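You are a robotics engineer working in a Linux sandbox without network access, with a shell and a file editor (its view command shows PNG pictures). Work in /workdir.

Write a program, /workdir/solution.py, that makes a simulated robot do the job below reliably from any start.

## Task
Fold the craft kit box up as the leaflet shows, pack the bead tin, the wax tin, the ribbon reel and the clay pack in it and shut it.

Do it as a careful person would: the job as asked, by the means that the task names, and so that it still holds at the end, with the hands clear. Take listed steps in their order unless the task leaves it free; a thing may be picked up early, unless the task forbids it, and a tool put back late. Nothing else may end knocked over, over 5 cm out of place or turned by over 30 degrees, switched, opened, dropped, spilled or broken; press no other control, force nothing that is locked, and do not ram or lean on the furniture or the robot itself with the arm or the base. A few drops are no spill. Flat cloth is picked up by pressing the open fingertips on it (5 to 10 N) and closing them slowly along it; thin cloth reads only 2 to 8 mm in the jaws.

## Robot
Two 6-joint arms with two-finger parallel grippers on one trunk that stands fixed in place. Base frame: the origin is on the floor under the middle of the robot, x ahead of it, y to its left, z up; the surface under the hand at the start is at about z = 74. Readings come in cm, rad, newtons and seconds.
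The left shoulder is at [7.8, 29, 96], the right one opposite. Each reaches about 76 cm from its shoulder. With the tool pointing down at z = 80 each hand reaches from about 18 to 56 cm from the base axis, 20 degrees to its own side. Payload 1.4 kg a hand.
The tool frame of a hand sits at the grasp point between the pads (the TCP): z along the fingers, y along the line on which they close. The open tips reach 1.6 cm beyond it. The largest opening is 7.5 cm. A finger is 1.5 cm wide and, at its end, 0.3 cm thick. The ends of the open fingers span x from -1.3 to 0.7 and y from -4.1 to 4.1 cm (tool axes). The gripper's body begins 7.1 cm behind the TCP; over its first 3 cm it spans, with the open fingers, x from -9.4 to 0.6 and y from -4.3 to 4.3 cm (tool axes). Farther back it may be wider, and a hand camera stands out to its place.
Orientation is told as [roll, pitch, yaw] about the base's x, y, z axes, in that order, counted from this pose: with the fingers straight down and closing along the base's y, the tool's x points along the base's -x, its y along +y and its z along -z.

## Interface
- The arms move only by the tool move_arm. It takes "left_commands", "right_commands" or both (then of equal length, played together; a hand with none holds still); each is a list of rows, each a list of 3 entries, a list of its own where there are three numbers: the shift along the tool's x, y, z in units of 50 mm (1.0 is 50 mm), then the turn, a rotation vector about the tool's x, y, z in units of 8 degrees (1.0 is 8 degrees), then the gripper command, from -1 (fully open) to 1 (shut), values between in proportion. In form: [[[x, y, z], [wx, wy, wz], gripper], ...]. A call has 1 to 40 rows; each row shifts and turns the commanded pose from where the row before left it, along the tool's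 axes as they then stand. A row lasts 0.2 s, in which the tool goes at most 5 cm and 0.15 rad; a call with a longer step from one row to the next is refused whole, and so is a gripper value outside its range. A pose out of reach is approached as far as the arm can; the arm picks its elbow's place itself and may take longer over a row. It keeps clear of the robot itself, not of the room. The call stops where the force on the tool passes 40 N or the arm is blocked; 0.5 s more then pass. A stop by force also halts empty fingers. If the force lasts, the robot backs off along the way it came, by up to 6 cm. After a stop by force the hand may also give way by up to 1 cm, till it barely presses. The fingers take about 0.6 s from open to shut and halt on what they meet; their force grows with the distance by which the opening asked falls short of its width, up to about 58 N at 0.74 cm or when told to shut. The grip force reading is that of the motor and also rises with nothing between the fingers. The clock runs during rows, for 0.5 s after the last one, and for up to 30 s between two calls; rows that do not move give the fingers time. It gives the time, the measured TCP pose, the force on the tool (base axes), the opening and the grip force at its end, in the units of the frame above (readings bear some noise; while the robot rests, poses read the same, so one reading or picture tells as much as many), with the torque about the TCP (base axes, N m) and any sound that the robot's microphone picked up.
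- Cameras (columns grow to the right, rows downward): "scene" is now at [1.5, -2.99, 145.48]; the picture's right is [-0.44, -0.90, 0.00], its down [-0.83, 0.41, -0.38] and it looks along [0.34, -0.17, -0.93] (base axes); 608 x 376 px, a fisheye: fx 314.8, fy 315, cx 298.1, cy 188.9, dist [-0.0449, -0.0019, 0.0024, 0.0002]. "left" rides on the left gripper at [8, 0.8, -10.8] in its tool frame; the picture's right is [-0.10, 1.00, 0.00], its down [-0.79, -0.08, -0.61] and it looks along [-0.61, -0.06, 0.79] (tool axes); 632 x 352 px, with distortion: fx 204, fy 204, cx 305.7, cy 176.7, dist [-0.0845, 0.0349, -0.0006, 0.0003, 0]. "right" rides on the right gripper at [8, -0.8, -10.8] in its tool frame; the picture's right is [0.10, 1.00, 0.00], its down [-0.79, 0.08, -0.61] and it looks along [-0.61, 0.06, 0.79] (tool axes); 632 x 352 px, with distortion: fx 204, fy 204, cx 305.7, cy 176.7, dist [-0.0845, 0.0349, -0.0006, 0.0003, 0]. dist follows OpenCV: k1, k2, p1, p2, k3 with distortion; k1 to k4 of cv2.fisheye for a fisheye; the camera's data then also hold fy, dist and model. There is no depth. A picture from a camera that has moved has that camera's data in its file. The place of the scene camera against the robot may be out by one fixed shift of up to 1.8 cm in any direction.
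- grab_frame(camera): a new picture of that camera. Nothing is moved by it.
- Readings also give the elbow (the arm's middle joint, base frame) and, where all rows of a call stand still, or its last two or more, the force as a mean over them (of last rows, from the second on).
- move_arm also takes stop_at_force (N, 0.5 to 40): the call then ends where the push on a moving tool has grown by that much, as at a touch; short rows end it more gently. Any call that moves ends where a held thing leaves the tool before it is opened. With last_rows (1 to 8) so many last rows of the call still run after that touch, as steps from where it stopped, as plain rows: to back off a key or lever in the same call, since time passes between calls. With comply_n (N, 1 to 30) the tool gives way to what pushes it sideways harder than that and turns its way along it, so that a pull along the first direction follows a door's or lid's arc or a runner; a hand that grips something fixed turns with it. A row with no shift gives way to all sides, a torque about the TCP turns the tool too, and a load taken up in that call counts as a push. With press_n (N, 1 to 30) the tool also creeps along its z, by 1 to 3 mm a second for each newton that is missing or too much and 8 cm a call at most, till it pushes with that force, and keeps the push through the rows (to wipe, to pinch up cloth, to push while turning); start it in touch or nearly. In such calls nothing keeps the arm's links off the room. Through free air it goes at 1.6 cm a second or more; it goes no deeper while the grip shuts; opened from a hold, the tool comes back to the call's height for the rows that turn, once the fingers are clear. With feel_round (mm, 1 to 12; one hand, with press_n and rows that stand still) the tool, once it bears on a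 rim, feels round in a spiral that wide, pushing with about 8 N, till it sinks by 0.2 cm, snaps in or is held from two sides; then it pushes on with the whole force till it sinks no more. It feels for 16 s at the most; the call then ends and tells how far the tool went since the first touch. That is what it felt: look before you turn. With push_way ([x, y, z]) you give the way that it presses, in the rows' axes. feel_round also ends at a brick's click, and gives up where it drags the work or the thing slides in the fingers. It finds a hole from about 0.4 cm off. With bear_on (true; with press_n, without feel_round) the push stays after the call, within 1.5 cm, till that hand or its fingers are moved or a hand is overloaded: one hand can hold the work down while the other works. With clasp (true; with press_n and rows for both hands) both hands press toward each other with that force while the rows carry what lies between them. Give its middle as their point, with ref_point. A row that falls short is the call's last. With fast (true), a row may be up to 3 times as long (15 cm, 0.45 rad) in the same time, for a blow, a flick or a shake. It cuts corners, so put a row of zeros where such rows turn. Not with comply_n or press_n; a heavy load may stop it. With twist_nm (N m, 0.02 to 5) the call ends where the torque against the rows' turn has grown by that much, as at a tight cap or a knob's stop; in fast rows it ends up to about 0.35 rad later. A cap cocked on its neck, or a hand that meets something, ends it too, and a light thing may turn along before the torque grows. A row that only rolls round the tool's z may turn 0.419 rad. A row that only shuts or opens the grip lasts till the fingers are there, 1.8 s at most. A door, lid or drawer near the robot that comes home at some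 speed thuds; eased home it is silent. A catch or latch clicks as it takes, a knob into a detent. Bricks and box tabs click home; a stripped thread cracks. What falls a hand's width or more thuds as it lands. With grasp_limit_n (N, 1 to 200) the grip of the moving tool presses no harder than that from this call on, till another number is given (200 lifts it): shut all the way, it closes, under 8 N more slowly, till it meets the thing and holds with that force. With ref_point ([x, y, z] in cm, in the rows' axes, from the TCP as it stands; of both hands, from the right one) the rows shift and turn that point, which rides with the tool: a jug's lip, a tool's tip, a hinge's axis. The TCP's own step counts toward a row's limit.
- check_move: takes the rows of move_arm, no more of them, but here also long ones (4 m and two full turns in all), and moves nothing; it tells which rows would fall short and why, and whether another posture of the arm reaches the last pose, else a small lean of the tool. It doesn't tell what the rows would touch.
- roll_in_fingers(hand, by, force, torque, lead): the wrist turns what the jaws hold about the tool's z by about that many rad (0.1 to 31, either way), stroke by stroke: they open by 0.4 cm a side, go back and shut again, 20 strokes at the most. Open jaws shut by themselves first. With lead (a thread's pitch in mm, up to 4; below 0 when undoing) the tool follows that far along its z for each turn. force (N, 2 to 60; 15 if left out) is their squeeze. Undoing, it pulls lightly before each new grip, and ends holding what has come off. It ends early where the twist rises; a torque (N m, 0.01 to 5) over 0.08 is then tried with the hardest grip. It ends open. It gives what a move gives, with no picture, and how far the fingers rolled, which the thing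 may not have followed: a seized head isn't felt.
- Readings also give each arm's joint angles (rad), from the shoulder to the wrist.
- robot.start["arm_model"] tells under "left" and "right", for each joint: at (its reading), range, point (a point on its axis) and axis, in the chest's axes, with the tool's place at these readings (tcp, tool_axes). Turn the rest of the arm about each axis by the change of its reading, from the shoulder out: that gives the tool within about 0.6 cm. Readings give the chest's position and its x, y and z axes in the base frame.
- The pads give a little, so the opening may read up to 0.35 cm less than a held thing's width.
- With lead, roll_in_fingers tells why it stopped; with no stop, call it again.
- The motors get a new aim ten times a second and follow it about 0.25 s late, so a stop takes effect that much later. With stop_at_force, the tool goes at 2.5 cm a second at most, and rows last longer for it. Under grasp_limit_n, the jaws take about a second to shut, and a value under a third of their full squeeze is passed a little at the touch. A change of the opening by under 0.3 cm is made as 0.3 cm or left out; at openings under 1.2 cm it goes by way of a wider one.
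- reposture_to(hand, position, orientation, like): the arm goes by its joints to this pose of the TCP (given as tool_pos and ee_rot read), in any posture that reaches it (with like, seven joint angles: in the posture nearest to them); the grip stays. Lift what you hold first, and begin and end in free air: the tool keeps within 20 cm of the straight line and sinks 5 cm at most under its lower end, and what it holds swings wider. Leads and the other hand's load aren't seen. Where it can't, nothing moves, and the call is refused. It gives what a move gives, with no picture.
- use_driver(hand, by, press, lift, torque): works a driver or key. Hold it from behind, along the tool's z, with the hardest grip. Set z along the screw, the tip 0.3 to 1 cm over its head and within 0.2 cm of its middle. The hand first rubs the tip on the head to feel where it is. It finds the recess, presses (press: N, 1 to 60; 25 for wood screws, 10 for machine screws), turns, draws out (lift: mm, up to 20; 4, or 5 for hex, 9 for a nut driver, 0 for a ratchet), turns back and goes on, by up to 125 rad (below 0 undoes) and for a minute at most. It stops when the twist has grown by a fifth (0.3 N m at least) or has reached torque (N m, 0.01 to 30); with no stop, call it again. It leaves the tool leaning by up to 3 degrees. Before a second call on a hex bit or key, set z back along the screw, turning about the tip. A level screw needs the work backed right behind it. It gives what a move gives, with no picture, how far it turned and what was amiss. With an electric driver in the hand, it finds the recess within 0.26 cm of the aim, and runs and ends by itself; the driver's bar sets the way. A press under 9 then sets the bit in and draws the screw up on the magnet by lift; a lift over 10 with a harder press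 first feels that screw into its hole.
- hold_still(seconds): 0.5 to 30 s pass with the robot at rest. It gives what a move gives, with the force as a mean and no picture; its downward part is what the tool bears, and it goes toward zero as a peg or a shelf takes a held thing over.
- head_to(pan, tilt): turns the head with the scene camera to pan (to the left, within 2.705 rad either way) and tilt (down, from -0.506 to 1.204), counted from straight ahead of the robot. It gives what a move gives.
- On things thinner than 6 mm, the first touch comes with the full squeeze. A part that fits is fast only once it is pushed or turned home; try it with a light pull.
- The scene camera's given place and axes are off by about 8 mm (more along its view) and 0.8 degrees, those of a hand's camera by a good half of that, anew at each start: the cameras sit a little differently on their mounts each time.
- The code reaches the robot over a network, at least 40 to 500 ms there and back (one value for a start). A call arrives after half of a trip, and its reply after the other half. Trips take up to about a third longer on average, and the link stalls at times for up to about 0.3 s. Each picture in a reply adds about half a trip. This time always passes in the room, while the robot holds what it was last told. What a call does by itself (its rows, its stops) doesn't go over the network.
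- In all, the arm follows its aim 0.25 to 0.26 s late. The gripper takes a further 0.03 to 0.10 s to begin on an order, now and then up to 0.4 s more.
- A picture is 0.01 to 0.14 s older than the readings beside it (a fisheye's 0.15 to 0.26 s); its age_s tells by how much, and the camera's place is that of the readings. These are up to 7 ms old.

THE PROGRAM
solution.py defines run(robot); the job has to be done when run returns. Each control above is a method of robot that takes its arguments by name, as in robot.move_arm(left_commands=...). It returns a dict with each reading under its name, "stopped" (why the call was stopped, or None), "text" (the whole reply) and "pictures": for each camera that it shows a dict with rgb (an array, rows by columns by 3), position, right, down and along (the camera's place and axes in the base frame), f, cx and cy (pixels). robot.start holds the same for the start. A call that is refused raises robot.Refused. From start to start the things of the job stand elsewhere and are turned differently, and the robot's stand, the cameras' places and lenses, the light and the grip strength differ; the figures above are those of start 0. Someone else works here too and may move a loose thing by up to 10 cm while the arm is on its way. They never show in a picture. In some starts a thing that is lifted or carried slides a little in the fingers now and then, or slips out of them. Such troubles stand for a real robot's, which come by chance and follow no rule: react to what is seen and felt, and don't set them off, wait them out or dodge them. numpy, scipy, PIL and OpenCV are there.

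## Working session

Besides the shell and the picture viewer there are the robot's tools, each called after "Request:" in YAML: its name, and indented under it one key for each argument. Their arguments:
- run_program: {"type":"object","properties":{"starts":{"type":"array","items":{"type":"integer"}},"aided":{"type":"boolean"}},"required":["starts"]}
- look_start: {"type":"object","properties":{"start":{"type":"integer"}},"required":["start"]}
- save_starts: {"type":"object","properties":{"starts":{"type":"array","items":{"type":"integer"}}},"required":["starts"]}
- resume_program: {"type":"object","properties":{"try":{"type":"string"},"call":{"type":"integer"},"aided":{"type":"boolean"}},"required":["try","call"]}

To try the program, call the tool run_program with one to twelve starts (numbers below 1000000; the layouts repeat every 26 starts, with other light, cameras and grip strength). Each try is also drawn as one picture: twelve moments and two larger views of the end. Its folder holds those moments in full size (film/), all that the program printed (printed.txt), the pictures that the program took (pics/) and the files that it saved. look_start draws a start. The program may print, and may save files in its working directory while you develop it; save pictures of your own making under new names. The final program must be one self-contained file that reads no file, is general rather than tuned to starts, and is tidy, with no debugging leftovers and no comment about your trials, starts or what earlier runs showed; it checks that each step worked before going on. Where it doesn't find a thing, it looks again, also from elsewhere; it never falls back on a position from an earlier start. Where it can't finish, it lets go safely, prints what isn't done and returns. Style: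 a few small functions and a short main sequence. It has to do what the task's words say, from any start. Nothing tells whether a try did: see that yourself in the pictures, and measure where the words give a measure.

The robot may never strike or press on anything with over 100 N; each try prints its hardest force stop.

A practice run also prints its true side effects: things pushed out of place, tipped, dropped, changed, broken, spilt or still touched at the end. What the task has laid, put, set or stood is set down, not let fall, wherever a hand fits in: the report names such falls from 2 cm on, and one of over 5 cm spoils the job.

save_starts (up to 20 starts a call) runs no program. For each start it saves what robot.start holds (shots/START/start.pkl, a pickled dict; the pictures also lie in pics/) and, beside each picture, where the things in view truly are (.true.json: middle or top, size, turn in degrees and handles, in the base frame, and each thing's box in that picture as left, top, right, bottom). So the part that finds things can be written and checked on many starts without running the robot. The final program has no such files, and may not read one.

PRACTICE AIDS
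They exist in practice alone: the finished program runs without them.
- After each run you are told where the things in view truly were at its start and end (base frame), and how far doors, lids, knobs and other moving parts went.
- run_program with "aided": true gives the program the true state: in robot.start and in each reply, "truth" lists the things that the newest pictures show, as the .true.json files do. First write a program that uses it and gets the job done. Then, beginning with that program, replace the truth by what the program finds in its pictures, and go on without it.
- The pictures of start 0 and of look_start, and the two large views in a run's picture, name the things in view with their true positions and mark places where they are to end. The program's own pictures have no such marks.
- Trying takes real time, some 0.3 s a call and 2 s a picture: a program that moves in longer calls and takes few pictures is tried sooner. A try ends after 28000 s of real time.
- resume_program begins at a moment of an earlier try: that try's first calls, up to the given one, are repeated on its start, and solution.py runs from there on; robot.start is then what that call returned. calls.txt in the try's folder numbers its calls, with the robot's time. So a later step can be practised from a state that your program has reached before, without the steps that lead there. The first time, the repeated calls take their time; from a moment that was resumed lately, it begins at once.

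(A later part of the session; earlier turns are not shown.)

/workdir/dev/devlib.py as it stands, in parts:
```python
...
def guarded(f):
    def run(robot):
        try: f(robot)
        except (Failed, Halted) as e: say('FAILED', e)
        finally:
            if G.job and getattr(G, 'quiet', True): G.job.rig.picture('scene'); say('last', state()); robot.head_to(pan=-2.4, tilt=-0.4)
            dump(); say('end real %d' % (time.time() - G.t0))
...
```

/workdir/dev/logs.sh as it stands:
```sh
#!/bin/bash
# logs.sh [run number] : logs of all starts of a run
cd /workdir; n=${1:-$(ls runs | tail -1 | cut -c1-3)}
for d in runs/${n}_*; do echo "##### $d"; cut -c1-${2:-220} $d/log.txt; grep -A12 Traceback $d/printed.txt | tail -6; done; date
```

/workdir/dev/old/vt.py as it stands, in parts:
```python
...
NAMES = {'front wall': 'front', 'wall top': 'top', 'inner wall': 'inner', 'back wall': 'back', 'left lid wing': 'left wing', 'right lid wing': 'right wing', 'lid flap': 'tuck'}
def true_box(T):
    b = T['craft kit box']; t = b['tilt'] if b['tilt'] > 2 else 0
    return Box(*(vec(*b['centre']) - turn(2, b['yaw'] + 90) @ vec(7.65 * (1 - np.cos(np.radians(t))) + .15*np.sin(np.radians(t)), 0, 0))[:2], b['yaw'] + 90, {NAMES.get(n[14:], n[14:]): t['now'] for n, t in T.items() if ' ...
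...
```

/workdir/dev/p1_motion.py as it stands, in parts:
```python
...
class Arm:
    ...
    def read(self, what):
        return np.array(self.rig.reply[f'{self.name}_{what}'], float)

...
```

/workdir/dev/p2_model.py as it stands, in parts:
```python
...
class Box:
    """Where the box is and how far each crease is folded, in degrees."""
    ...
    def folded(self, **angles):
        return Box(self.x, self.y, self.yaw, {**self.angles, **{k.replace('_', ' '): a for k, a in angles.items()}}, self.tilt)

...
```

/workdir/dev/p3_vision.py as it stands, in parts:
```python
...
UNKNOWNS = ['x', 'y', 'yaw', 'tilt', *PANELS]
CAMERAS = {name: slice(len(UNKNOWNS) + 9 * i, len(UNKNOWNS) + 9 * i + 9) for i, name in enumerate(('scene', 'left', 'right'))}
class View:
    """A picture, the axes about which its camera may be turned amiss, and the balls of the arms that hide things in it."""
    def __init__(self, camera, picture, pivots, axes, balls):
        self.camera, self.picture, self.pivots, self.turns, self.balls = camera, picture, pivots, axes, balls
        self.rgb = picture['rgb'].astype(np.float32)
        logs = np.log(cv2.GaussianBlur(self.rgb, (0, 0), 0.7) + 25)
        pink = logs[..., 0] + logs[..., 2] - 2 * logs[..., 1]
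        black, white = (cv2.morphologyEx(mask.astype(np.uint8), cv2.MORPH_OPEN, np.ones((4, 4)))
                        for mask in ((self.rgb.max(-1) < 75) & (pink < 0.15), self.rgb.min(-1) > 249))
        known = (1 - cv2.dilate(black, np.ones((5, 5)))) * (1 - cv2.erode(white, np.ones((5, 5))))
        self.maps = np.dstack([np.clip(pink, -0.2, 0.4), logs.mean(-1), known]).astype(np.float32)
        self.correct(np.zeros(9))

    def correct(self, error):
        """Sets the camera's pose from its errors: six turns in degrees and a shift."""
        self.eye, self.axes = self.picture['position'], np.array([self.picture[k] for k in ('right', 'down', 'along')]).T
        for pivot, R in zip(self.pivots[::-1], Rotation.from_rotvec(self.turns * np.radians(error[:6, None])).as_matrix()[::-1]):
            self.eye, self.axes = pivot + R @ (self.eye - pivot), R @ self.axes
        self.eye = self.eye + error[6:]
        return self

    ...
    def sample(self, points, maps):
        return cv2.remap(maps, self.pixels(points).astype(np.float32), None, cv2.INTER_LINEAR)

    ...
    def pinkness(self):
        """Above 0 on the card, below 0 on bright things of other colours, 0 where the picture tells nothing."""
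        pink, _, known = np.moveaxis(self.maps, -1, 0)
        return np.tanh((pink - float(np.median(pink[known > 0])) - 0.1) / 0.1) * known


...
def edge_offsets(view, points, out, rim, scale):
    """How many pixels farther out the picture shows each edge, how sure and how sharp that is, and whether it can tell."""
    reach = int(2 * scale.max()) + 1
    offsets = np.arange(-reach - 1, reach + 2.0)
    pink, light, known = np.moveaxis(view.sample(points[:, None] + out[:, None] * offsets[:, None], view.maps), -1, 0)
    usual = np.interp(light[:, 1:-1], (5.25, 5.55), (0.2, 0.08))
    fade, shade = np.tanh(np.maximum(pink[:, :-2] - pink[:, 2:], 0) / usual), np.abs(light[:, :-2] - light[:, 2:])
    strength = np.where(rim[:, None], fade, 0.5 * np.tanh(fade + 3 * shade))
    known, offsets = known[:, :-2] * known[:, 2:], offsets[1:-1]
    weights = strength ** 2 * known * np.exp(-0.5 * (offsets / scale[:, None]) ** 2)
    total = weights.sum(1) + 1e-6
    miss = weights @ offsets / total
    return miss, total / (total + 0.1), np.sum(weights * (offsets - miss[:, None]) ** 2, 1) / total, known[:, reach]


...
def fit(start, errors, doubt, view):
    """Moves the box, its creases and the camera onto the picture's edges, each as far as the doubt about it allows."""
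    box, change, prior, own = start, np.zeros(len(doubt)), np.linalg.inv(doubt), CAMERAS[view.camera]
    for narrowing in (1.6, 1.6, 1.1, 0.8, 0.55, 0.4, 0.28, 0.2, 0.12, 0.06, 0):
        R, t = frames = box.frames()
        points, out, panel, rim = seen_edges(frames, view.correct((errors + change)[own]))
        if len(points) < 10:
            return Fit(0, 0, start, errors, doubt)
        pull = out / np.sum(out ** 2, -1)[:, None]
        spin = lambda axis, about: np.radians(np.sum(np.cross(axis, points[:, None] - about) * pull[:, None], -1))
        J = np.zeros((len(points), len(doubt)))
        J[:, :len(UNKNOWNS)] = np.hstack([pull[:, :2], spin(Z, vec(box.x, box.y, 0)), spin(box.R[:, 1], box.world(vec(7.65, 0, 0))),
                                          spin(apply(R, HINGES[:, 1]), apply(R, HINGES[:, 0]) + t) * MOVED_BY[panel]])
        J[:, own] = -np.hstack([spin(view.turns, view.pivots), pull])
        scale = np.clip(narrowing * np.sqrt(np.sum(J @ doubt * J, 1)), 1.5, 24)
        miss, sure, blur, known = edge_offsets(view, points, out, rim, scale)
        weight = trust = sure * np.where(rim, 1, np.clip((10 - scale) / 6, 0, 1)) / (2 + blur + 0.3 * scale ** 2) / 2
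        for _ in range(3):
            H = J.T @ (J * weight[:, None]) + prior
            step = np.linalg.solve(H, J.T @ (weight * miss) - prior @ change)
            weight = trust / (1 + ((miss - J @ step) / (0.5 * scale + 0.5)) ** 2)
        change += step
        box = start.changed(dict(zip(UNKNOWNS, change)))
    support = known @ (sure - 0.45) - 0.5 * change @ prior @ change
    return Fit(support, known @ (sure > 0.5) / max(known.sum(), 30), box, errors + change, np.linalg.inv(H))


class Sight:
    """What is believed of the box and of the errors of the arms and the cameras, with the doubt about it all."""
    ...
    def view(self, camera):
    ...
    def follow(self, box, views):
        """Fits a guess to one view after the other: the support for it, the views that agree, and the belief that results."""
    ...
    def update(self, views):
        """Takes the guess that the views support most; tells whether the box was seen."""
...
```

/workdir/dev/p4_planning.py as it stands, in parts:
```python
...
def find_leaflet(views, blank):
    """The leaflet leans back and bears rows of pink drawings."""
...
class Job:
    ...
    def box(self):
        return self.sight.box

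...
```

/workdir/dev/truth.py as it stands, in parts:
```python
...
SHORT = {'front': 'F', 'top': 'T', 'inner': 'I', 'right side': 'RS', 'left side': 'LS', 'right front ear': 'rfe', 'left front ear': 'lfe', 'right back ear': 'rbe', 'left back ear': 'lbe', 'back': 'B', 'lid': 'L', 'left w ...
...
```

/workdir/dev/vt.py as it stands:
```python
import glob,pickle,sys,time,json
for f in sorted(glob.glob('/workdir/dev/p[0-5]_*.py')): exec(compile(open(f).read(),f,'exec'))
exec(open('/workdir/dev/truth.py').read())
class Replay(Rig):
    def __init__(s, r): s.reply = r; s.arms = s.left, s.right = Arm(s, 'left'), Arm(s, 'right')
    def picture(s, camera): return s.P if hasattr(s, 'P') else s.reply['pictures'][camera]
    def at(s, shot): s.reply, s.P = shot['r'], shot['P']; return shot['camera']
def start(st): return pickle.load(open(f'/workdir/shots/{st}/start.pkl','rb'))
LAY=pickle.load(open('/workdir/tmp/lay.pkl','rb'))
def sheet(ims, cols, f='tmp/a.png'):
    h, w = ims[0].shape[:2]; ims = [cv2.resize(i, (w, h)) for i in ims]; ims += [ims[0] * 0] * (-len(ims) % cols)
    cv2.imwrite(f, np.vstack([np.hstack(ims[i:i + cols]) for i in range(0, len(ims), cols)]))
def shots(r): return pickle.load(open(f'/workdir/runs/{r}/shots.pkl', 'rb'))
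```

Request:
run_program:
  starts: [4,12,14,20,10]
  aided: true

```text
start 4: the program ran to its end; ended at 277 s after 112 calls; force stops 0; side effects: none; picture: runs/051_start4/film.png
truly, at the start (base frame, cm): craft kit box middle [38.1, 19.3, 74.1], turned -90.0 degrees; bead tin middle [43.5, -5.7, 75.3], turned 161.0 degrees; craft kit box inside top [38.3, 19.3, 74.3], turned -90.0 degrees; wax tin middle [34.5, -2.5, 75.3], turned 161.0 degrees; ribbon reel middle [40.4, -14.7, 75.3], turned 161.0 degrees; clay pack middle [31.3, -11.6, 75.3], turned 161.0 degrees; supplies tray middle [37.4, -8.6, 74.5], turned 161.0 degrees; craft kit box front wall middle [28.1, 19.4, 74.1], turned to -0.0 degrees (shut 90.0, open 0.0); craft kit box wall top middle [25.3, 19.4, 74.1], turned to -0.0 degrees (shut 90.0, open 0.0); craft kit box right front ear middle [27.8, 8.3, 74.1], turned to -0.0 degrees (shut 90.0, open 0.0); craft kit box inner wall middle [22.6, 19.4, 74.1], turned to 0.0 degrees (shut 90.0, open 0.0); craft kit box right side middle [38.1, 8.2, 74.1], turned to 0.0 degrees (shut 90.0, open 0.0); craft kit box left front ear middle [28.0, 30.4, 74.1], turned to -0.0 degrees (shut 90.0, open 0.0); craft kit box left side middle [38.2, 30.3, 74.1], turned to 0.0 degrees (shut 90.0, open 0.0); craft kit box right back ear middle [48.1, 8.1, 74.1], turned to 0.0 degrees (shut 90.0, open 0.0); craft kit box back wall middle [48.2, 19.2, 74.1], turned to -0.0 degrees (shut 90.0, open 0.0)
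truly, at the end (base frame, cm): craft kit box middle [38.7, 22.5, 74.2], turned -93.0 degrees; bead tin middle [43.5, -5.7, 75.3], turned 161.0 degrees; craft kit box inside top [38.8, 22.5, 74.3], turned -93.0 degrees; wax tin middle [34.5, -2.5, 75.3], turned 161.0 degrees; ribbon reel middle [40.4, -14.7, 75.3], turned 161.0 degrees; clay pack middle [31.3, -11.6, 75.3], turned 161.0 degrees; craft kit box right side middle [38.2, 13.6, 76.6], turned to 83.4 degrees (shut 90.0, open 0.0); craft kit box right front ear middle [28.0, 13.6, 76.5], turned to -10.5 degrees (shut 90.0, open 0.0); craft kit box right back ear middle [48.1, 12.5, 76.5], turned to -10.6 degrees (shut 90.0, open 0.0); craft kit box front wall middle [28.6, 23.0, 74.2], turned to 0.0 degrees (shut 90.0, open 0.0); craft kit box back wall middle [48.7, 21.9, 74.2], turned to -0.0 degrees (shut 90.0, open 0.0); craft kit box wall top middle [25.9, 23.2, 74.2], turned to -0.0 degrees (shut 90.0, open 0.0); craft kit box left side middle [39.2, 31.5, 76.5], turned to 80.2 degrees (shut 90.0, open 0.0); craft kit box inner wall middle [23.2, 23.3, 74.2], turned to -0.0 degrees (shut 90.0, open 0.0); craft kit box left front ear middle [29.0, 32.3, 76.5], turned to -4.4 degrees (shut 90.0, open 0.0); craft kit box left back ear middle [49.2, 31.2, 76.5], turned to -4.5 degrees (shut 90.0, open 0.0)
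truly, parts that move: craft kit box front wall turns from 90 (shut) to 0 (open) degrees: -0 at the start, -0 to 0.2 on the way, 0 at the end; craft kit box wall top turns from 90 (shut) to 0 (open) degrees: -0 at the start, -0 to -0 on the way, -0 at the end; craft kit box right front ear turns from 90 (shut) to 0 (open) degrees: -0 at the start, -25 to -0 on the way, -10.5 at the end; craft kit box inner wall turns from 90 (shut) to 0 (open) degrees: 0 at the start, 0 to 0 on the way, -0 at the end; craft kit box right side turns from 90 (shut) to 0 (open) degrees: 0 at the start, 0 to 146.1 on the way, 83.4 at the end; craft kit box left front ear turns from 90 (shut) to 0 (open) degrees: -0 at the start, -18.1 to -0 on the way, -4.4 at the end; craft kit box left side turns from 90 (shut) to 0 (open) degrees: 0 at the start, 0 to 144 on the way, 80.2 at the end; craft kit box right back ear turns from 90 (shut) to 0 (open) degrees: 0 at the start, -25 to 0.1 on the way, -10.6 at the end

start 12: the program ran to its end; ended at 258 s after 126 calls; force stops 0; side effects: none; picture: runs/051_start12/film.png
truly, at the start (base frame, cm): craft kit box middle [42.0, 11.6, 74.1], turned -81.0 degrees; bead tin middle [27.8, -20.9, 75.3], turned -38.0 degrees; craft kit box inside top [42.2, 11.6, 74.3], turned -81.0 degrees; wax tin middle [35.4, -26.7, 75.3], turned -38.0 degrees; ribbon reel middle [33.7, -13.3, 75.3], turned -38.0 degrees; clay pack middle [41.3, -19.1, 75.3], turned -38.0 degrees; craft kit box inner wall middle [26.7, 9.3, 74.1], turned to 0.0 degrees (shut 90.0, open 0.0); craft kit box wall top middle [29.4, 9.7, 74.1], turned to -0.0 degrees (shut 90.0, open 0.0); craft kit box front wall middle [32.1, 10.1, 74.1], turned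 to -0.0 degrees (shut 90.0, open 0.0); craft kit box right front ear middle [33.5, -0.9, 74.1], turned to -0.0 degrees (shut 90.0, open 0.0); craft kit box left front ear middle [30.3, 21.0, 74.1], turned to -0.0 degrees (shut 90.0, open 0.0); supplies tray middle [34.5, -20.0, 74.5], turned -38.0 degrees; craft kit box right side middle [43.7, 0.6, 74.1], turned to 0.0 degrees (shut 90.0, open 0.0); craft kit box left side middle [40.4, 22.5, 74.1], turned to 0.0 degrees (shut 90.0, open 0.0); craft kit box back wall middle [52.0, 13.1, 74.1], turned to -0.0 degrees (shut 90.0, open 0.0); craft kit box right back ear middle [53.6, 2.1, 74.1], turned to 0.0 degrees (shut 90.0, open 0.0)
truly, at the end (base frame, cm): craft kit box middle [41.6, 6.4, 74.2], turned -103.0 degrees; bead tin middle [27.8, -20.9, 75.3], turned -38.0 degrees; craft kit box inside top [41.7, 6.4, 74.3], turned -103.0 degrees; wax tin middle [35.4, -26.7, 75.3], turned -38.0 degrees; ribbon reel middle [33.7, -13.3, 75.3], turned -38.0 degrees; clay pack middle [41.3, -19.1, 75.3], turned -38.0 degrees; craft kit box left side middle [43.6, 15.3, 76.5], turned to 79.4 degrees (shut 90.0, open 0.0); craft kit box left front ear middle [33.7, 17.7, 76.5], turned to -2.4 degrees (shut 90.0, open 0.0); craft kit box left back ear middle [53.4, 13.1, 76.5], turned to -2.5 degrees (shut 90.0, open 0.0); craft kit box front wall middle [31.7, 8.7, 74.2], turned to 0.0 degrees (shut 90.0, open 0.0); craft kit box wall top middle [29.1, 9.3, 74.2], turned to 0.0 degrees (shut 90.0, open 0.0); craft kit box back wall middle [51.4, 4.1, 74.2], turned to -0.0 degrees (shut 90.0, open 0.0); craft kit box right side middle [39.5, -2.5, 76.5], turned to 78.8 degrees (shut 90.0, open 0.0); craft kit box inner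 wall middle [26.4, 9.9, 74.2], turned to -0.0 degrees (shut 90.0, open 0.0); craft kit box right front ear middle [29.5, -0.4, 76.4], turned to -6.2 degrees (shut 90.0, open 0.0); craft kit box right back ear middle [49.2, -5.0, 76.4], turned to -6.2 degrees (shut 90.0, open 0.0)
truly, parts that move: craft kit box inner wall turns from 90 (shut) to 0 (open) degrees: 0 at the start, 0 to 0 on the way, -0 at the end; craft kit box wall top turns from 90 (shut) to 0 (open) degrees: -0 at the start, -0 to -0 on the way, 0 at the end; craft kit box front wall turns from 90 (shut) to 0 (open) degrees: -0 at the start, -0 to 0.5 on the way, 0 at the end; craft kit box right front ear turns from 90 (shut) to 0 (open) degrees: -0 at the start, -21.4 to -0 on the way, -6.2 at the end; craft kit box left front ear turns from 90 (shut) to 0 (open) degrees: -0 at the start, -15.9 to 0.6 on the way, -2.4 at the end; craft kit box right side turns from 90 (shut) to 0 (open) degrees: 0 at the start, 0 to 144.6 on the way, 78.8 at the end; craft kit box left side turns from 90 (shut) to 0 (open) degrees: 0 at the start, 0 to 142.8 on the way, 79.4 at the end; craft kit box back wall turns from 90 (shut) to 0 (open) degrees: -0 at the start, -0.9 to 0.6 on the way, -0 at the end

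start 14: the program ran to its end; ended at 468 s after 194 calls; force stops 0; side effects: none; picture: runs/051_start14/film.png
truly, at the start (base frame, cm): craft kit box middle [34.9, 7.7, 74.1], turned -21.0 degrees; bead tin middle [60.6, 5.2, 75.3], turned -122.0 degrees; craft kit box inside top [34.9, 7.8, 74.3], turned -21.0 degrees; wax tin middle [55.5, -2.9, 75.3], turned -122.0 degrees; ribbon reel middle [68.7, 0.1, 75.3], turned -122.0 degrees; clay pack middle [63.6, -8.0, 75.3], turned -122.0 degrees; craft kit box inner wall middle [29.4, -6.8, 74.1], turned to -0.0 degrees (shut 90.0, open 0.0); craft kit box wall top middle [30.3, -4.3, 74.1], turned to -0.0 degrees (shut 90.0, open 0.0); craft kit box front wall middle [31.3, -1.8, 74.1], turned to -0.0 degrees (shut 90.0, open 0.0); craft kit box right front ear middle [41.6, -5.8, 74.1], turned to -0.0 degrees (shut 90.0, open 0.0); craft kit box left side middle [24.5, 11.6, 74.1], turned to 0.0 degrees (shut 90.0, open 0.0); craft kit box left back ear middle [28.1, 20.9, 74.1], turned to 0.0 degrees (shut 90.0, open 0.0); craft kit box back wall middle [38.4, 17.1, 74.1], turned to -0.0 degrees (shut 90.0, open 0.0); craft kit box left front ear middle [20.9, 2.0, 74.1], turned to -0.0 degrees (shut 90.0, open 0.0); craft kit box left lid wing middle [32.5, 29.9, 74.1], turned to 0.0 degrees (shut 90.0, open 0.0); craft kit box lid middle [41.8, 26.0, 74.1], turned to 0.0 degrees (shut 90.0, open 0.0)
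truly, at the end (base frame, cm): craft kit box middle [37.3, 24.1, 74.2], turned -76.0 degrees; craft kit box inside top [37.5, 24.1, 74.3], turned -76.0 degrees; wax tin middle [55.5, -2.9, 75.3], turned -122.0 degrees; clay pack middle [63.6, -8.0, 75.3], turned -122.0 degrees; craft kit box right side middle [39.5, 15.3, 76.5], turned to 80.4 degrees (shut 90.0, open 0.0); craft kit box right front ear middle [29.6, 12.6, 76.5], turned to -4.2 degrees (shut 90.0, open 0.0); craft kit box right back ear middle [49.3, 17.6, 76.5], turned to -4.3 degrees (shut 90.0, open 0.0); craft kit box front wall middle [27.5, 21.6, 74.2], turned to 0.1 degrees (shut 90.0, open 0.0); craft kit box back wall middle [47.1, 26.6, 74.1], turned to -0.0 degrees (shut 90.0, open 0.0); craft kit box wall top middle [24.9, 21.0, 74.2], turned to -0.0 degrees (shut 90.0, open 0.0); craft kit box left side middle [35.0, 33.0, 76.5], turned to 78.0 degrees (shut 90.0, open 0.0); craft kit box inner wall middle [22.2, 20.3, 74.2], turned to -0.0 degrees (shut 90.0, open 0.0); craft kit box left front ear middle [25.1, 30.6, 76.5], turned to -2.0 degrees (shut 90.0, open 0.0); craft kit box left back ear middle [44.7, 35.5, 76.5], turned to -2.1 degrees (shut 90.0, open 0.0); craft kit box right lid wing middle [59.1, 19.3, 74.2], turned to 0.1 degrees (shut 90.0, open 0.0); craft kit box lid middle [56.3, 28.9, 74.1], turned to 0.0 degrees (shut 90.0, open 0.0)
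truly, parts that move: craft kit box inner wall turns from 90 (shut) to 0 (open) degrees: -0 at the start, -0 to -0 on the way, -0 at the end; craft kit box wall top turns from 90 (shut) to 0 (open) degrees: -0 at the start, -0.1 to -0 on the way, -0 at the end; craft kit box front wall turns from 90 (shut) to 0 (open) degrees: -0 at the start, -0 to 0.4 on the way, 0.1 at the end; craft kit box right front ear turns from 90 (shut) to 0 (open) degrees: -0 at the start, -15.2 to 0.4 on the way, -4.2 at the end; craft kit box left side turns from 90 (shut) to 0 (open) degrees: 0 at the start, 0 to 141.8 on the way, 78 at the end; craft kit box left back ear turns from 90 (shut) to 0 (open) degrees: 0 at the start, -13.6 to 0.1 on the way, -2.1 at the end; craft kit box back wall turns from 90 (shut) to 0 (open) degrees: -0 at the start, -0.7 to 0.2 on the way, -0 at the end; craft kit box left front ear turns from 90 (shut) to 0 (open) degrees: -0 at the start, -13.6 to -0 on the way, -2 at the end

start 20: the program crashed; ended at 16 s after 12 calls; force stops 0; side effects: none; picture: runs/051_start20/film.png
truly, at the start (base frame, cm): craft kit box middle [39.7, 16.0, 74.1], turned -31.0 degrees; bead tin middle [58.8, -4.1, 75.3], turned -17.0 degrees; craft kit box inside top [39.7, 16.2, 74.3], turned -31.0 degrees; wax tin middle [68.0, -6.9, 75.3], turned -17.0 degrees; ribbon reel middle [61.6, 5.1, 75.3], turned -17.0 degrees; clay pack middle [70.8, 2.2, 75.3], turned -17.0 degrees; craft kit box left side middle [30.1, 21.7, 74.1], turned to 0.0 degrees (shut 90.0, open 0.0); craft kit box left back ear middle [35.3, 30.3, 74.1], turned to 0.0 degrees (shut 90.0, open 0.0); craft kit box back wall middle [44.8, 24.7, 74.1], turned to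 -0.0 degrees (shut 90.0, open 0.0); craft kit box left front ear middle [24.9, 12.9, 74.1], turned to -0.0 degrees (shut 90.0, open 0.0); craft kit box inner wall middle [31.7, 2.7, 74.1], turned to 0.0 degrees (shut 90.0, open 0.0); craft kit box front wall middle [34.5, 7.4, 74.1], turned to -0.0 degrees (shut 90.0, open 0.0); craft kit box left lid wing middle [41.3, 38.3, 74.1], turned to 0.0 degrees (shut 90.0, open 0.0); craft kit box lid middle [49.7, 32.9, 74.1], turned to 0.0 degrees (shut 90.0, open 0.0); craft kit box wall top middle [33.1, 5.0, 74.1], turned to -0.0 degrees (shut 90.0, open 0.0); craft kit box right side middle [49.2, 10.3, 74.1], turned to 0.0 degrees (shut 90.0, open 0.0)
truly, at the end (base frame, cm): craft kit box middle [39.7, 16.0, 74.1], turned -31.0 degrees; bead tin middle [58.8, -4.1, 75.3], turned -17.0 degrees; craft kit box inside top [39.7, 16.2, 74.3], turned -31.0 degrees; wax tin middle [68.0, -6.9, 75.3], turned -17.0 degrees; ribbon reel middle [61.6, 5.1, 75.3], turned -17.0 degrees; clay pack middle [70.8, 2.2, 75.3], turned -17.0 degrees; craft kit box front wall middle [34.5, 7.4, 74.1], turned to -0.0 degrees (shut 90.0, open 0.0); craft kit box wall top middle [33.1, 5.0, 74.1], turned to -0.0 degrees (shut 90.0, open 0.0); craft kit box left front ear middle [24.9, 12.9, 74.1], turned to -0.0 degrees (shut 90.0, open 0.0); craft kit box inner wall middle [31.7, 2.7, 74.1], turned to 0.0 degrees (shut 90.0, open 0.0); craft kit box left side middle [30.1, 21.7, 74.1], turned to 0.0 degrees (shut 90.0, open 0.0); craft kit box right front ear middle [43.9, 1.6, 74.1], turned to -0.0 degrees (shut 90.0, open 0.0); craft kit box right side middle [49.2, 10.3, 74.1], turned to 0.0 degrees (shut 90.0, open 0.0); craft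 kit box back wall middle [44.8, 24.7, 74.1], turned to -0.0 degrees (shut 90.0, open 0.0); craft kit box left back ear middle [35.3, 30.3, 74.1], turned to 0.0 degrees (shut 90.0, open 0.0); craft kit box right back ear middle [54.3, 19.0, 74.1], turned to 0.0 degrees (shut 90.0, open 0.0)
truly, parts that move: craft kit box left side turns from 90 (shut) to 0 (open) degrees: 0 at the start, 0 to 0 on the way, 0 at the end; craft kit box left back ear turns from 90 (shut) to 0 (open) degrees: 0 at the start, 0 to 0 on the way, 0 at the end; craft kit box back wall turns from 90 (shut) to 0 (open) degrees: -0 at the start, -0 to -0 on the way, -0 at the end; craft kit box left front ear turns from 90 (shut) to 0 (open) degrees: -0 at the start, -0 to -0 on the way, -0 at the end; craft kit box inner wall turns from 90 (shut) to 0 (open) degrees: 0 at the start, 0 to 0 on the way, 0 at the end; craft kit box front wall turns from 90 (shut) to 0 (open) degrees: -0 at the start, -0 to -0 on the way, -0 at the end; craft kit box left lid wing turns from 90 (shut) to 0 (open) degrees: 0 at the start, 0 to 0 on the way, 0 at the end; craft kit box lid turns from 90 (shut) to 0 (open) degrees: 0 at the start, 0 to 0 on the way, 0 at the end
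), step=step)
    ~~~~~~^^^^^^^^^^^^^^^^^^^^^^^^^^^^^^^^^^^^^^^^^^^^^^^^^^^^^^^^^^^^^^^^^^^^^^^^^^^^^^^^^^^^^^^^^^^^^^^^^^^
  File "solution.py", line 188, in go
    self.rig.play({self: ways}, **options)
    ~~~~~~~~~~~~~^^^^^^^^^^^^^^^^^^^^^^^^^
  File "solution.py", line 222, in play
    raise Halted('a hand has strayed')
<run_path>.Halted: a hand has strayed

During handling of the above exception, another exception occurred:

Traceback (most recent call last):
  File "solution.py", line 1130, in run
    try: f(robot)
         ~^^^^^^^
  File "solution.py", line 1141, in run
    raise_sides(job); checkpoint(job, 'sides')
    ~~~~~~~~~~~^^^^^
  File "solution.py", line 1031, in raise_sides
    raise_flap(job, side, 86)
    ~~~~~~~~~~^^^^^^^^^^^^^^^
  File "solution.py", line 1026, in raise_flap
    job.complete(f'the {flap} is not up', lambda: job.box.angles[flap] >= least - 4 * len(presses), work, 12)
    ~~~~~~~~~~~~^^^^^^^^^^^^^^^^^^^^^^^^^^^^^^^^^^^^^^^^^^^^^^^^^^^^^^^^^^^^^^^^^^^^^^^^^^^^^^^^^^^^^^^^^^^^^
  File "solution.py", line 862, in complete
    self.withdraw()
    ~~~~~~~~~~~~~^^
  File "solution.py", line 1109, in dev_withdraw
    import sys; say('   HALTED c%d' % G.n, str(sys.exc_info()[1])[:20]); _withdraw(s)
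                                                                         ~~~~~~~~~^^^
  File "solution.py", line 841, in withdraw
    arm.anchor()
    ~~~~~~~~~~^^
  File "solution.py", line 163, in anchor
    self.rig.call('reposture_to', hand=self.name, position=p.tolist(),
    ~~~~~~~~~~~~~^^^^^^^^^^^^^^^^^^^^^^^^^^^^^^^^^^^^^^^^^^^^^^^^^^^^^
  File "solution.py", line 1052, in dev_call
    r = _call(s, control, **a); note_truth(r); G.n += 1; G.moved = G.n
  File "solution.py", line 200, in call
    self.reply = getattr(self.robot, control)(**arguments)
                 ~~~~~~~~~~~~~~~~~~~~~~~~~~~~^^^^^^^^^^^^^
Refused: it found no way there; nothing moved

start 10: the program ran to its end; ended at 201 s after 94 calls; force stops 0; side effects: none; picture: runs/051_start10/film.png
truly, at the start (base frame, cm): craft kit box middle [40.6, 20.3, 74.1], turned -123.0 degrees; bead tin middle [37.3, -10.3, 75.3], turned -98.0 degrees; craft kit box inside top [40.8, 20.2, 74.3], turned -123.0 degrees; wax tin middle [36.0, -19.8, 75.3], turned -98.0 degrees; ribbon reel middle [46.8, -11.7, 75.3], turned -98.0 degrees; clay pack middle [45.5, -21.2, 75.3], turned -98.0 degrees; craft kit box right front ear middle [26.0, 16.7, 74.1], turned to -0.0 degrees (shut 90.0, open 0.0); craft kit box right side middle [34.5, 11.0, 74.1], turned to 0.0 degrees (shut 90.0, open 0.0); craft kit box right back ear middle [42.9, 5.5, 74.1], turned to 0.0 degrees (shut 90.0, open 0.0); craft kit box front wall middle [32.2, 25.8, 74.1], turned to -0.0 degrees (shut 90.0, open 0.0); craft kit box wall top middle [29.9, 27.3, 74.1], turned to -0.0 degrees (shut 90.0, open 0.0); craft kit box inner wall middle [27.7, 28.8, 74.1], turned to 0.0 degrees (shut 90.0, open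 0.0); craft kit box back wall middle [49.0, 14.7, 74.1], turned to -0.0 degrees (shut 90.0, open 0.0); craft kit box right lid wing middle [51.8, 0.9, 74.1], turned to 0.0 degrees (shut 90.0, open 0.0); supplies tray middle [41.4, -15.8, 74.5], turned -98.0 degrees; craft kit box left front ear middle [38.2, 35.1, 74.1], turned to -0.0 degrees (shut 90.0, open 0.0)
truly, at the end (base frame, cm): craft kit box middle [40.6, 19.8, 74.2], turned -123.0 degrees; bead tin middle [37.3, -10.3, 75.3], turned -98.0 degrees; craft kit box inside top [40.8, 19.8, 74.3], turned -123.0 degrees; wax tin middle [36.0, -19.8, 75.3], turned -98.0 degrees; ribbon reel middle [46.8, -11.7, 75.3], turned -98.0 degrees; clay pack middle [45.5, -21.2, 75.3], turned -98.0 degrees; craft kit box left side middle [45.8, 27.8, 76.4], turned to 69.4 degrees (shut 90.0, open 0.0); craft kit box left front ear middle [37.2, 33.4, 76.4], turned to -1.3 degrees (shut 90.0, open 0.0); craft kit box left back ear middle [54.2, 22.5, 76.4], turned to -1.3 degrees (shut 90.0, open 0.0); craft kit box front wall middle [32.1, 25.3, 74.2], turned to 0.0 degrees (shut 90.0, open 0.0); craft kit box back wall middle [49.1, 14.4, 74.2], turned to -0.0 degrees (shut 90.0, open 0.0); craft kit box wall top middle [29.8, 26.8, 74.2], turned to -0.0 degrees (shut 90.0, open 0.0); craft kit box inner wall middle [27.6, 28.2, 74.2], turned to -0.0 degrees (shut 90.0, open 0.0); craft kit box right side middle [35.7, 12.2, 76.5], turned to 80.0 degrees (shut 90.0, open 0.0); craft kit box right front ear middle [27.0, 17.5, 76.5], turned to -5.5 degrees (shut 90.0, open 0.0); craft kit box left lid wing middle [62.8, 17.5, 74.2], turned to 0.0 degrees (shut 90.0, open 0.0)
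truly, parts that move: craft kit box right front ear turns from 90 (shut) to 0 (open) degrees: -0 at the start, -23.1 to 0.1 on the way, -5.5 at the end; craft kit box right side turns from 90 (shut) to 0 (open) degrees: 0 at the start, 0 to 146.8 on the way, 80 at the end; craft kit box right back ear turns from 90 (shut) to 0 (open) degrees: 0 at the start, -23.2 to 0 on the way, -5.6 at the end; craft kit box front wall turns from 90 (shut) to 0 (open) degrees: -0 at the start, -0 to 0.2 on the way, 0 at the end; craft kit box wall top turns from 90 (shut) to 0 (open) degrees: -0 at the start, -0 to -0 on the way, -0 at the end; craft kit box inner wall turns from 90 (shut) to 0 (open) degrees: 0 at the start, 0 to 0 on the way, -0 at the end; craft kit box back wall turns from 90 (shut) to 0 (open) degrees: -0 at the start, -0 to 0.1 on the way, -0 at the end; craft kit box right lid wing turns from 90 (shut) to 0 (open) degrees: 0 at the start, 0 to 0 on the way, 0 at the end
```

```bash
cd /workdir; sed -i "s/; robot.head_to(pan=-2.4, tilt=-0.4)//" dev/devlib.py; dev/logs.sh 051 150 | grep -v '^ *File\|\^\^'; tail -3 runs/051_start20/moves.txt
```

```text
##### runs/051_start10
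room [ 42.1 -14.3  81.6] [55.9 59.  -1.9] [40.6 20.3 y-33] 
 catch c19 t33 #2 [40.6 20.2 y-33] RS18
 catch c30 t58 #4 [40.9 20.4 y-33] RS31
 catch c41 t83 #6 [40.6 20.0 y-33] RS70
 overfold c50 t100 #8 [40.6 20.2 y-34] RS76 rfe-3 rbe-3
 overfold c59 t118 #10 [40.7 20.3 y-34] RS81 rfe-6 rbe-6
   look 12 ls True 0.2,0.1,0.1,0.0 {'LS': '12/19'}
 catch c70 t145 #12 [40.7 19.9 y-33] LS20
   look 13 l True 0.1,0.0,0.4,0.0 {'LS': '13/19'}
   STOP 75 stopped in row 22 (left hand): the held thing left the tool; the commanded pose is now the measured one
   HALTED c75 stopped in row 22 (l
   look 14 s True 0.1,-0.0,-0.3,0.0 {'LS': '47/31'}
   look 16 ls True 0.2,-0.1,0.8,0.0 {'LS': '86/69'}
 catch c92 t196 #16 [40.6 19.8 y-33] LS69
== sides c92 t196 real 294
last [40.6 19.8 y-33] 
end real 298
##### runs/051_start12
room [ 35.  -20.8  52.3] [ 53.6  47.9 -17.5] [42.0 11.6 y9] 
   plans l28(-4, 1, 0)
   STOP 13 stopped in row 22 (left hand): the held thing left the tool; the commanded pose is now the measured one
   HALTED c13 stopped in row 22 (l
   plans l26(-2, 1, 0)
   look 4 ls True -1.2,-0.7,-0.9,-0.0 {'RS': '-3/29'}
 catch c30 t61 #4 [42.3 12.4 y8] RS29
   plans l22(-4, 1, 0)
   look 5 l True -1.4,-0.5,-0.9,-0.0 {'RS': '-5/29'}
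 catch c41 t84 #6 [42.4 12.1 y8] RS65
   slide l0 41,11,7 40,12,-13 40,12,-12
 overfold c57 t113 #10 [42.0 13.4 y-13] RS75 rfe-2 rbe-2
 overfold c66 t131 #12 [42.1 13.7 y-13] RS79 rfe-6 rbe-6
   slide l0 41,13,-13 40,6,-13 40,6,-13
 catch c84 t169 #16 [41.7 6.9 y-13] LS14
   look 18 ls True -1.3,-0.5,0.5,0.0 {'LS': '-5/28'}
 catch c95 t195 #18 [41.6 6.6 y-14] LS29
   look 19 l True -1.4,-0.6,0.6,0.0 {'LS': '-5/28'}
 catch c106 t218 #20 [41.7 7.1 y-14] LS66
 overfold c115 t236 #22 [41.6 6.6 y-13] LS77
 overfold c124 t253 #24 [41.6 6.4 y-13] LS79 lfe-2 lbe-2
== sides c124 t253 real 377
last [41.6 6.4 y-13] 
end real 382
##### runs/051_start14
room [63.6 -0.8 57.4] [16.6 58.8 52.2] [34.9 7.7 y69] 
   slide l0 36,7,70 37,15,70 37,13,69
   slide l0 37,13,69 40,21,69 40,19,68
   slide l0 40,19,68 40,21,68 41,20,67
   plans l24(-4, 1, -20)
 catch c40 t82 #8 [40.0 19.6 y67] 
   slide l0 40,20,67 40,21,67 40,20,68
   slide l0 40,20,68 40,21,68 40,20,68
   plans l20(-4, 1, -20)
 catch c65 t136 #14 [40.0 19.9 y67] LS14
   plans l16(-4, 1, -20)
   look 16 ls True 0.2,0.1,0.6,-0.0 {'LS': '-15/25'}
 catch c76 t163 #16 [39.8 19.9 y66] LS26
   plans l16(-4, 1, -20)
   look 17 l True 0.2,0.1,0.7,-0.0 {'LS': '-16/25'}
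 catch c87 t190 #18 [39.7 19.9 y66] LS30
   plans l13(-4, 1, -20)
 catch c98 t217 #20 [39.7 19.9 y66] LS40
   plans l13(-4, 1, -20)
 catch c109 t245 #22 [39.6 19.8 y65] LS66
   slide l0 40,20,65 40,21,25 40,20,26
 overfold c125 t288 #26 [40.3 20.0 y26] LS75
 overfold c134 t309 #28 [40.3 19.9 y26] LS79 lfe-2 lbe-2
   slide l0 40,20,26 37,21,16 37,21,16
 catch c152 t356 #32 [37.1 21.5 y15] RS18
   look 34 ls True 0.0,0.1,-0.2,0.0 {'RS': '-9/30'}
 catch c163 t386 #34 [37.1 22.6 y15] RS30
   look 35 l True -0.1,0.3,-0.0,0.0 {'RS': '-10/30'}
 catch c174 t417 #36 [37.3 22.8 y15] RS65
 overfold c183 t439 #38 [37.2 23.7 y14] RS74
 overfold c192 t461 #40 [37.3 24.1 y14] RS80 rfe-4 rbe-4
== sides c192 t461 real 624
last [37.3 24.1 y14] 
end real 629
##### runs/051_start20
room [65.8 -1.6 73.7] [37.8 40.9 23.8] [39.7 16.0 y59] 
   plans r69(4, -1, 20)
   TEXT 9 right hand out of reach, approached as far as the arm can: row 19 (row 19: the arm would meet the other arm; short by 0.6 cm and 0.017 rad)
   HALTED c9 a hand has strayed
last [39.7 16.0 y59] 
end real 18
    raise_sides(job); checkpoint(job, 'sides')
    raise_flap(job, side, 86)
##### runs/051_start4
room [38.  -9.8 69.8] [54.5 59.5 -4.7] [38.1 19.3 y0] 
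 catch c19 t39 #2 [38.1 19.6 y-1] LS22
 catch c30 t68 #4 [38.1 19.2 y-1] LS36
 catch c41 t98 #6 [38.1 19.8 y-1] LS70
 overfold c50 t119 #8 [38.1 19.8 y-1] LS78 lfe-3 lbe-3
 overfold c59 t139 #10 [38.1 19.6 y-1] LS81
 catch c70 t170 #12 [38.3 20.8 y-2] RS17
 catch c81 t199 #14 [38.6 22.1 y-3] RS32
 catch c92 t229 #16 [38.6 22.1 y-3] lbe-4 RS73
 overfold c101 t251 #18 [38.6 22.3 y-3] RS81 rfe-8 rbe-8
 overfold c110 t270 #20 [38.7 22.5 y-3] RS83 rfe-10 rbe-11
== sides c110 t270 real 380
last [38.7 22.5 y-3] 
end real 384
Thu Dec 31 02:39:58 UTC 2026
3 l rows 4 t2.6 at 28.8,28.0,98.1 miss -0.2,-0.0,0.1 lead -0.6,0.2,0.0 1 deg want 0,0,0 F -0,-1,-0 w7.5/7.5 g0
5 r rows 8 t5.8 at 28.5,-28.2,97.8 miss -0.5,-0.2,-0.2 lead -0.0,-0.2,0.4 1 deg want 0,0,0 F -1,0,-1 w7.5/7.5 g0
9 r rows 22 t12.8 at 35.2,10.9,85.1 miss 3.2,-4.9,4.1 lead -3.6,4.2,-5.6 6 deg want 0,0,0 F -1,-1,-1 w7.5/7.5 g0
```

```bash
cd /workdir; cat >> dev/vt.py <<'E'
def views_of(s): return [View(*v) for v in s['views']]
def sight_of(s):
    g = Sight(type('R', (), dict(arms=()))); g.box, g.errors, g.doubt = Box(*s['pre'][0]), *s['pre'][1:]; g.guesses = s['guesses']; return g
E
cat > tmp/q.py <<'E'
exec(open('/workdir/dev/vt.py').read())
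ims=[]
for r,i,k in (('051_start10',12,'left side'),('051_start10',16,'left side'),('051_start12',4,'right side'),('051_start12',18,'left side'),('051_start14',16,'left side'),('051_start14',34,'right side')):
    s=shots(r)[i]; g=sight_of(s); V=views_of(s); b=true_box(s['T'])
    print(r,i,round(b.angles[k]),end=': ')
    for q in g.guesses:
        su,seen,(bx,_,_)=g.follow(g.box.folded(**q),V); print('%s>%d:%d/%d'%(list(q.values()),bx.angles[k],su,seen),end=' ')
    print()
    ims+=[cv2.imread('runs/%s/look%03dl.jpg'%(r,i))]
ims+=[cv2.imread('runs/051_start20/look000%s.jpg'%c) for c in 'sl']+[cv2.imread('runs/051_start20/pics/000_left.png')]
sheet(ims,3)
E
python3 tmp/q.py
```

```text
051_start10 12 20: [0]>8:143/2 [15]>12:147/2 [30]>15:145/2 [45]>19:135/2 [60]>55:128/2 [75]>77:116/2 [90]>82:110/2 
051_start10 16 69: [0]>2:124/2 [15]>13:124/2 [30]>29:125/2 [45]>80:127/2 [60]>80:132/2 [75]>82:134/2 [90]>86:138/2 
051_start12 4 29: [0]>-3:97/2 [15]>28:76/2 [30]>30:77/2 [45]>32:76/2 [60]>33:73/2 [75]>34:67/2 [90]>93:27/1 
051_start12 18 29: [0]>-5:151/2 [15]>26:140/2 [30]>28:141/2 [45]>29:139/2 [60]>31:135/2 [75]>32:129/2 [90]>48:92/1 
051_start14 16 26: [0]>-15:127/2 [15]>25:120/2 [30]>26:120/2 [45]>28:118/2 [60]>29:114/2 [75]>30:108/2 [90]>99:78/2 
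051_start14 34 30: [0]>-9:106/2 [15]>28:84/2 [30]>30:86/2 [45]>32:84/2 [60]>33:79/2 [75]>34:73/2 [90]>88:40/2 
```

View /workdir/tmp/a.png

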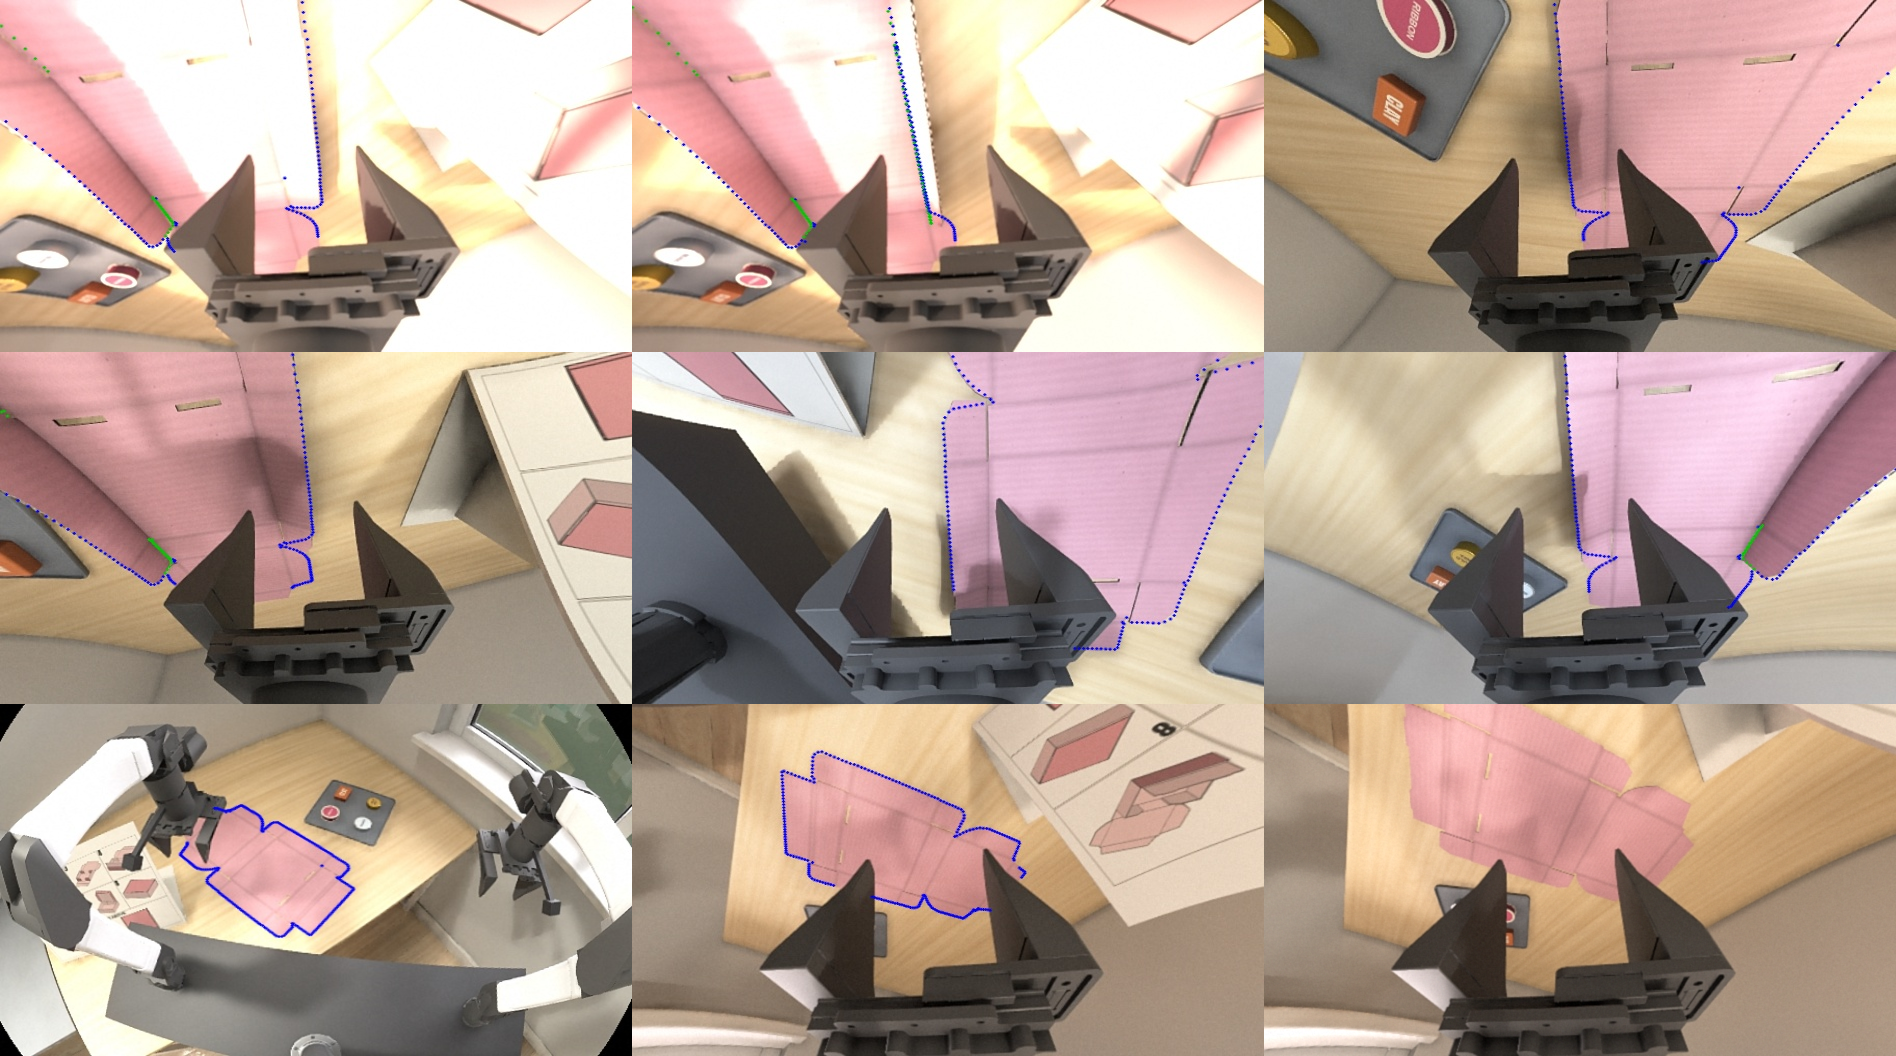

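```bash
cd /workdir; python3 - <<'E'
s=open('dev/p3_vision.py').read()
s=s.replace("""        known = (1 - cv2.dilate(black, np.ones((5, 5)))) * (1 - cv2.erode(white, np.ones((5, 5))))
        self.maps = np.dstack([np.clip(pink, -0.2, 0.4), logs.mean(-1), known]).astype(np.float32)""","""        self.maps = np.dstack([np.clip(pink, -0.2, 0.4), logs.mean(-1), 1 - cv2.dilate(black, np.ones((5, 5))), 1 - white]).astype(np.float32)""")
s=s.replace("self.rgb.min(-1) > 249","self.rgb.min(-1) > 243")
s=s.replace("""        pink, _, known = np.moveaxis(self.maps, -1, 0)
""","""        pink, known = self.maps[..., 0], self.maps[..., 2] * self.maps[..., 3]
""")
s=s.replace("""    offsets = np.arange(-reach - 1, reach + 2.0)
    pink, light, known = np.moveaxis(view.sample(points[:, None] + out[:, None] * offsets[:, None], view.maps), -1, 0)
""","""    offsets = np.arange(-reach - 1, reach + 2.0)
    profile = np.moveaxis(view.sample(points[:, None] + out[:, None] * np.arange(-reach - 1, reach + 4.0)[:, None], view.maps), -1, 0)
    (pink, light, lit), tinted = profile[:3, :, :-2], profile[3, :, 4:]
""")
s=s.replace("known, offsets = known[:, :-2] * known[:, 2:], offsets[1:-1]","known, offsets = lit[:, :-2] * lit[:, 2:] * tinted, offsets[1:-1]")
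s=s.replace("support = known @ (sure - 0.45) -","support = known @ (sure - np.where(rim, 0.45, 0.2)) -")
s=s.replace("""        change += step
""","""        change = np.maximum(change + step, least)
""")
s=s.replace("""    for narrowing in (1.6""","""    least = np.full(len(doubt), -np.inf)
    least[4:len(UNKNOWNS)] = [-(30 if 'ear' in panel else 2) - angle for panel, angle in start.angles.items()]
    for narrowing in (1.6""")
open('dev/p3_vision.py','w').write(s)
E
cat > dev/reg.py <<'E'
# regression of saved looks against truth: reg.py run-glob...
exec(open('/workdir/dev/vt.py').read())
errs = []
for pat in sys.argv[1:]:
  for d in sorted(glob.glob('/workdir/runs/' + pat)):
    r = d.split('/')[-1]; out = []
    for i, s in enumerate(shots(r)):
        keys = {k.replace('_', ' ') for q in s['guesses'] for k in q}
        if not keys or 'craft kit box' not in s['T']: continue
        g = sight_of(s); ok = g.update(views_of(s)); b = true_box(s['T'])
        for k in keys:
            if not any(NAMES.get(m[14:], m[14:]) == k and t['when'] >= s['cp']['n'] - 3 for m, t in s['T'].items()): continue
            e = g.box.angles[k] - b.angles[k]; errs.append(e)
            if abs(e) > 5 or not ok: out.append('#%d%s %s %d/%d' % (i, '' if ok else '!', SHORT[k], g.box.angles[k], b.angles[k]))
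    if out: print(r, *out)
print(len(errs), 'median', np.median(errs).round(1), 'p50,80,95', np.percentile(np.abs(errs), (50, 80, 95)))
E
python3 dev/reg.py '051*'
cat > tmp/q.py <<'E'
exec(open('/workdir/dev/vt.py').read())
for st in (20,4,10,12,14):
    s=shots('051_start%d'%st)[0]; V=views_of(s); rig=Replay(start(st)); V.append(Sight(rig).view('left'))
    for v in V: v.correct(s['errors'][CAMERAS[v.camera]])
    b=Box(*s['box']); loc=locate
    def locate(*a):
        r=loc(*a); print(r[0],round(r[1],2),end=' | '); return r
    for vs in (V,V[:1],V[1:2],V[2:]): find_leaflet(vs,b)
    locate=loc; print()
E
python3 tmp/q.py
```

```text
051_start10 #2 RS 23/17 #12 LS 30/19 #14 LS 47/31 #16 LS 27/69
051_start12 #2 RS 21/15 #16 LS 22/14
051_start14 #8 LS 19/0 #14 LS 20/13
41 median 0.3 p50,80,95 [ 0.9  5.  16.4]
[37.8 40.9 23.8] 0.98 | [ 23.1  44.4 -33.8] 0.5 | [38.4 40.6 24.4] 0.54 | [40.  39.  36.2] 0.17 | 
[54.5 59.5 -4.7] 1.87 | [18.4 67.2  9.4] 0.25 | [53.9 59.1 -5. ] 1.01 | [53.8 59.6 -1.6] 0.9 | 
[60.5 74.  79.1] 0.68 | [29.2 67.5 59.4] 0.25 | [61.8 74.2 69.7] 0.42 | [54.  55.  -9.4] 0.45 | 
[ 53.5  47.9 -17.8] 1.74 | [41.4 47.1 32.2] 0.24 | [ 53.5  49.4 -19.4] 0.79 | [ 52.5  46.6 -20.3] 1.07 | 
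[16.4 58.6 53.4] 1.15 | [16.9 59.  51.9] 0.87 | [ 39.8  55.5 -36.6] 0.57 | [33.9 42.9 64.7] 0.19 | 
```

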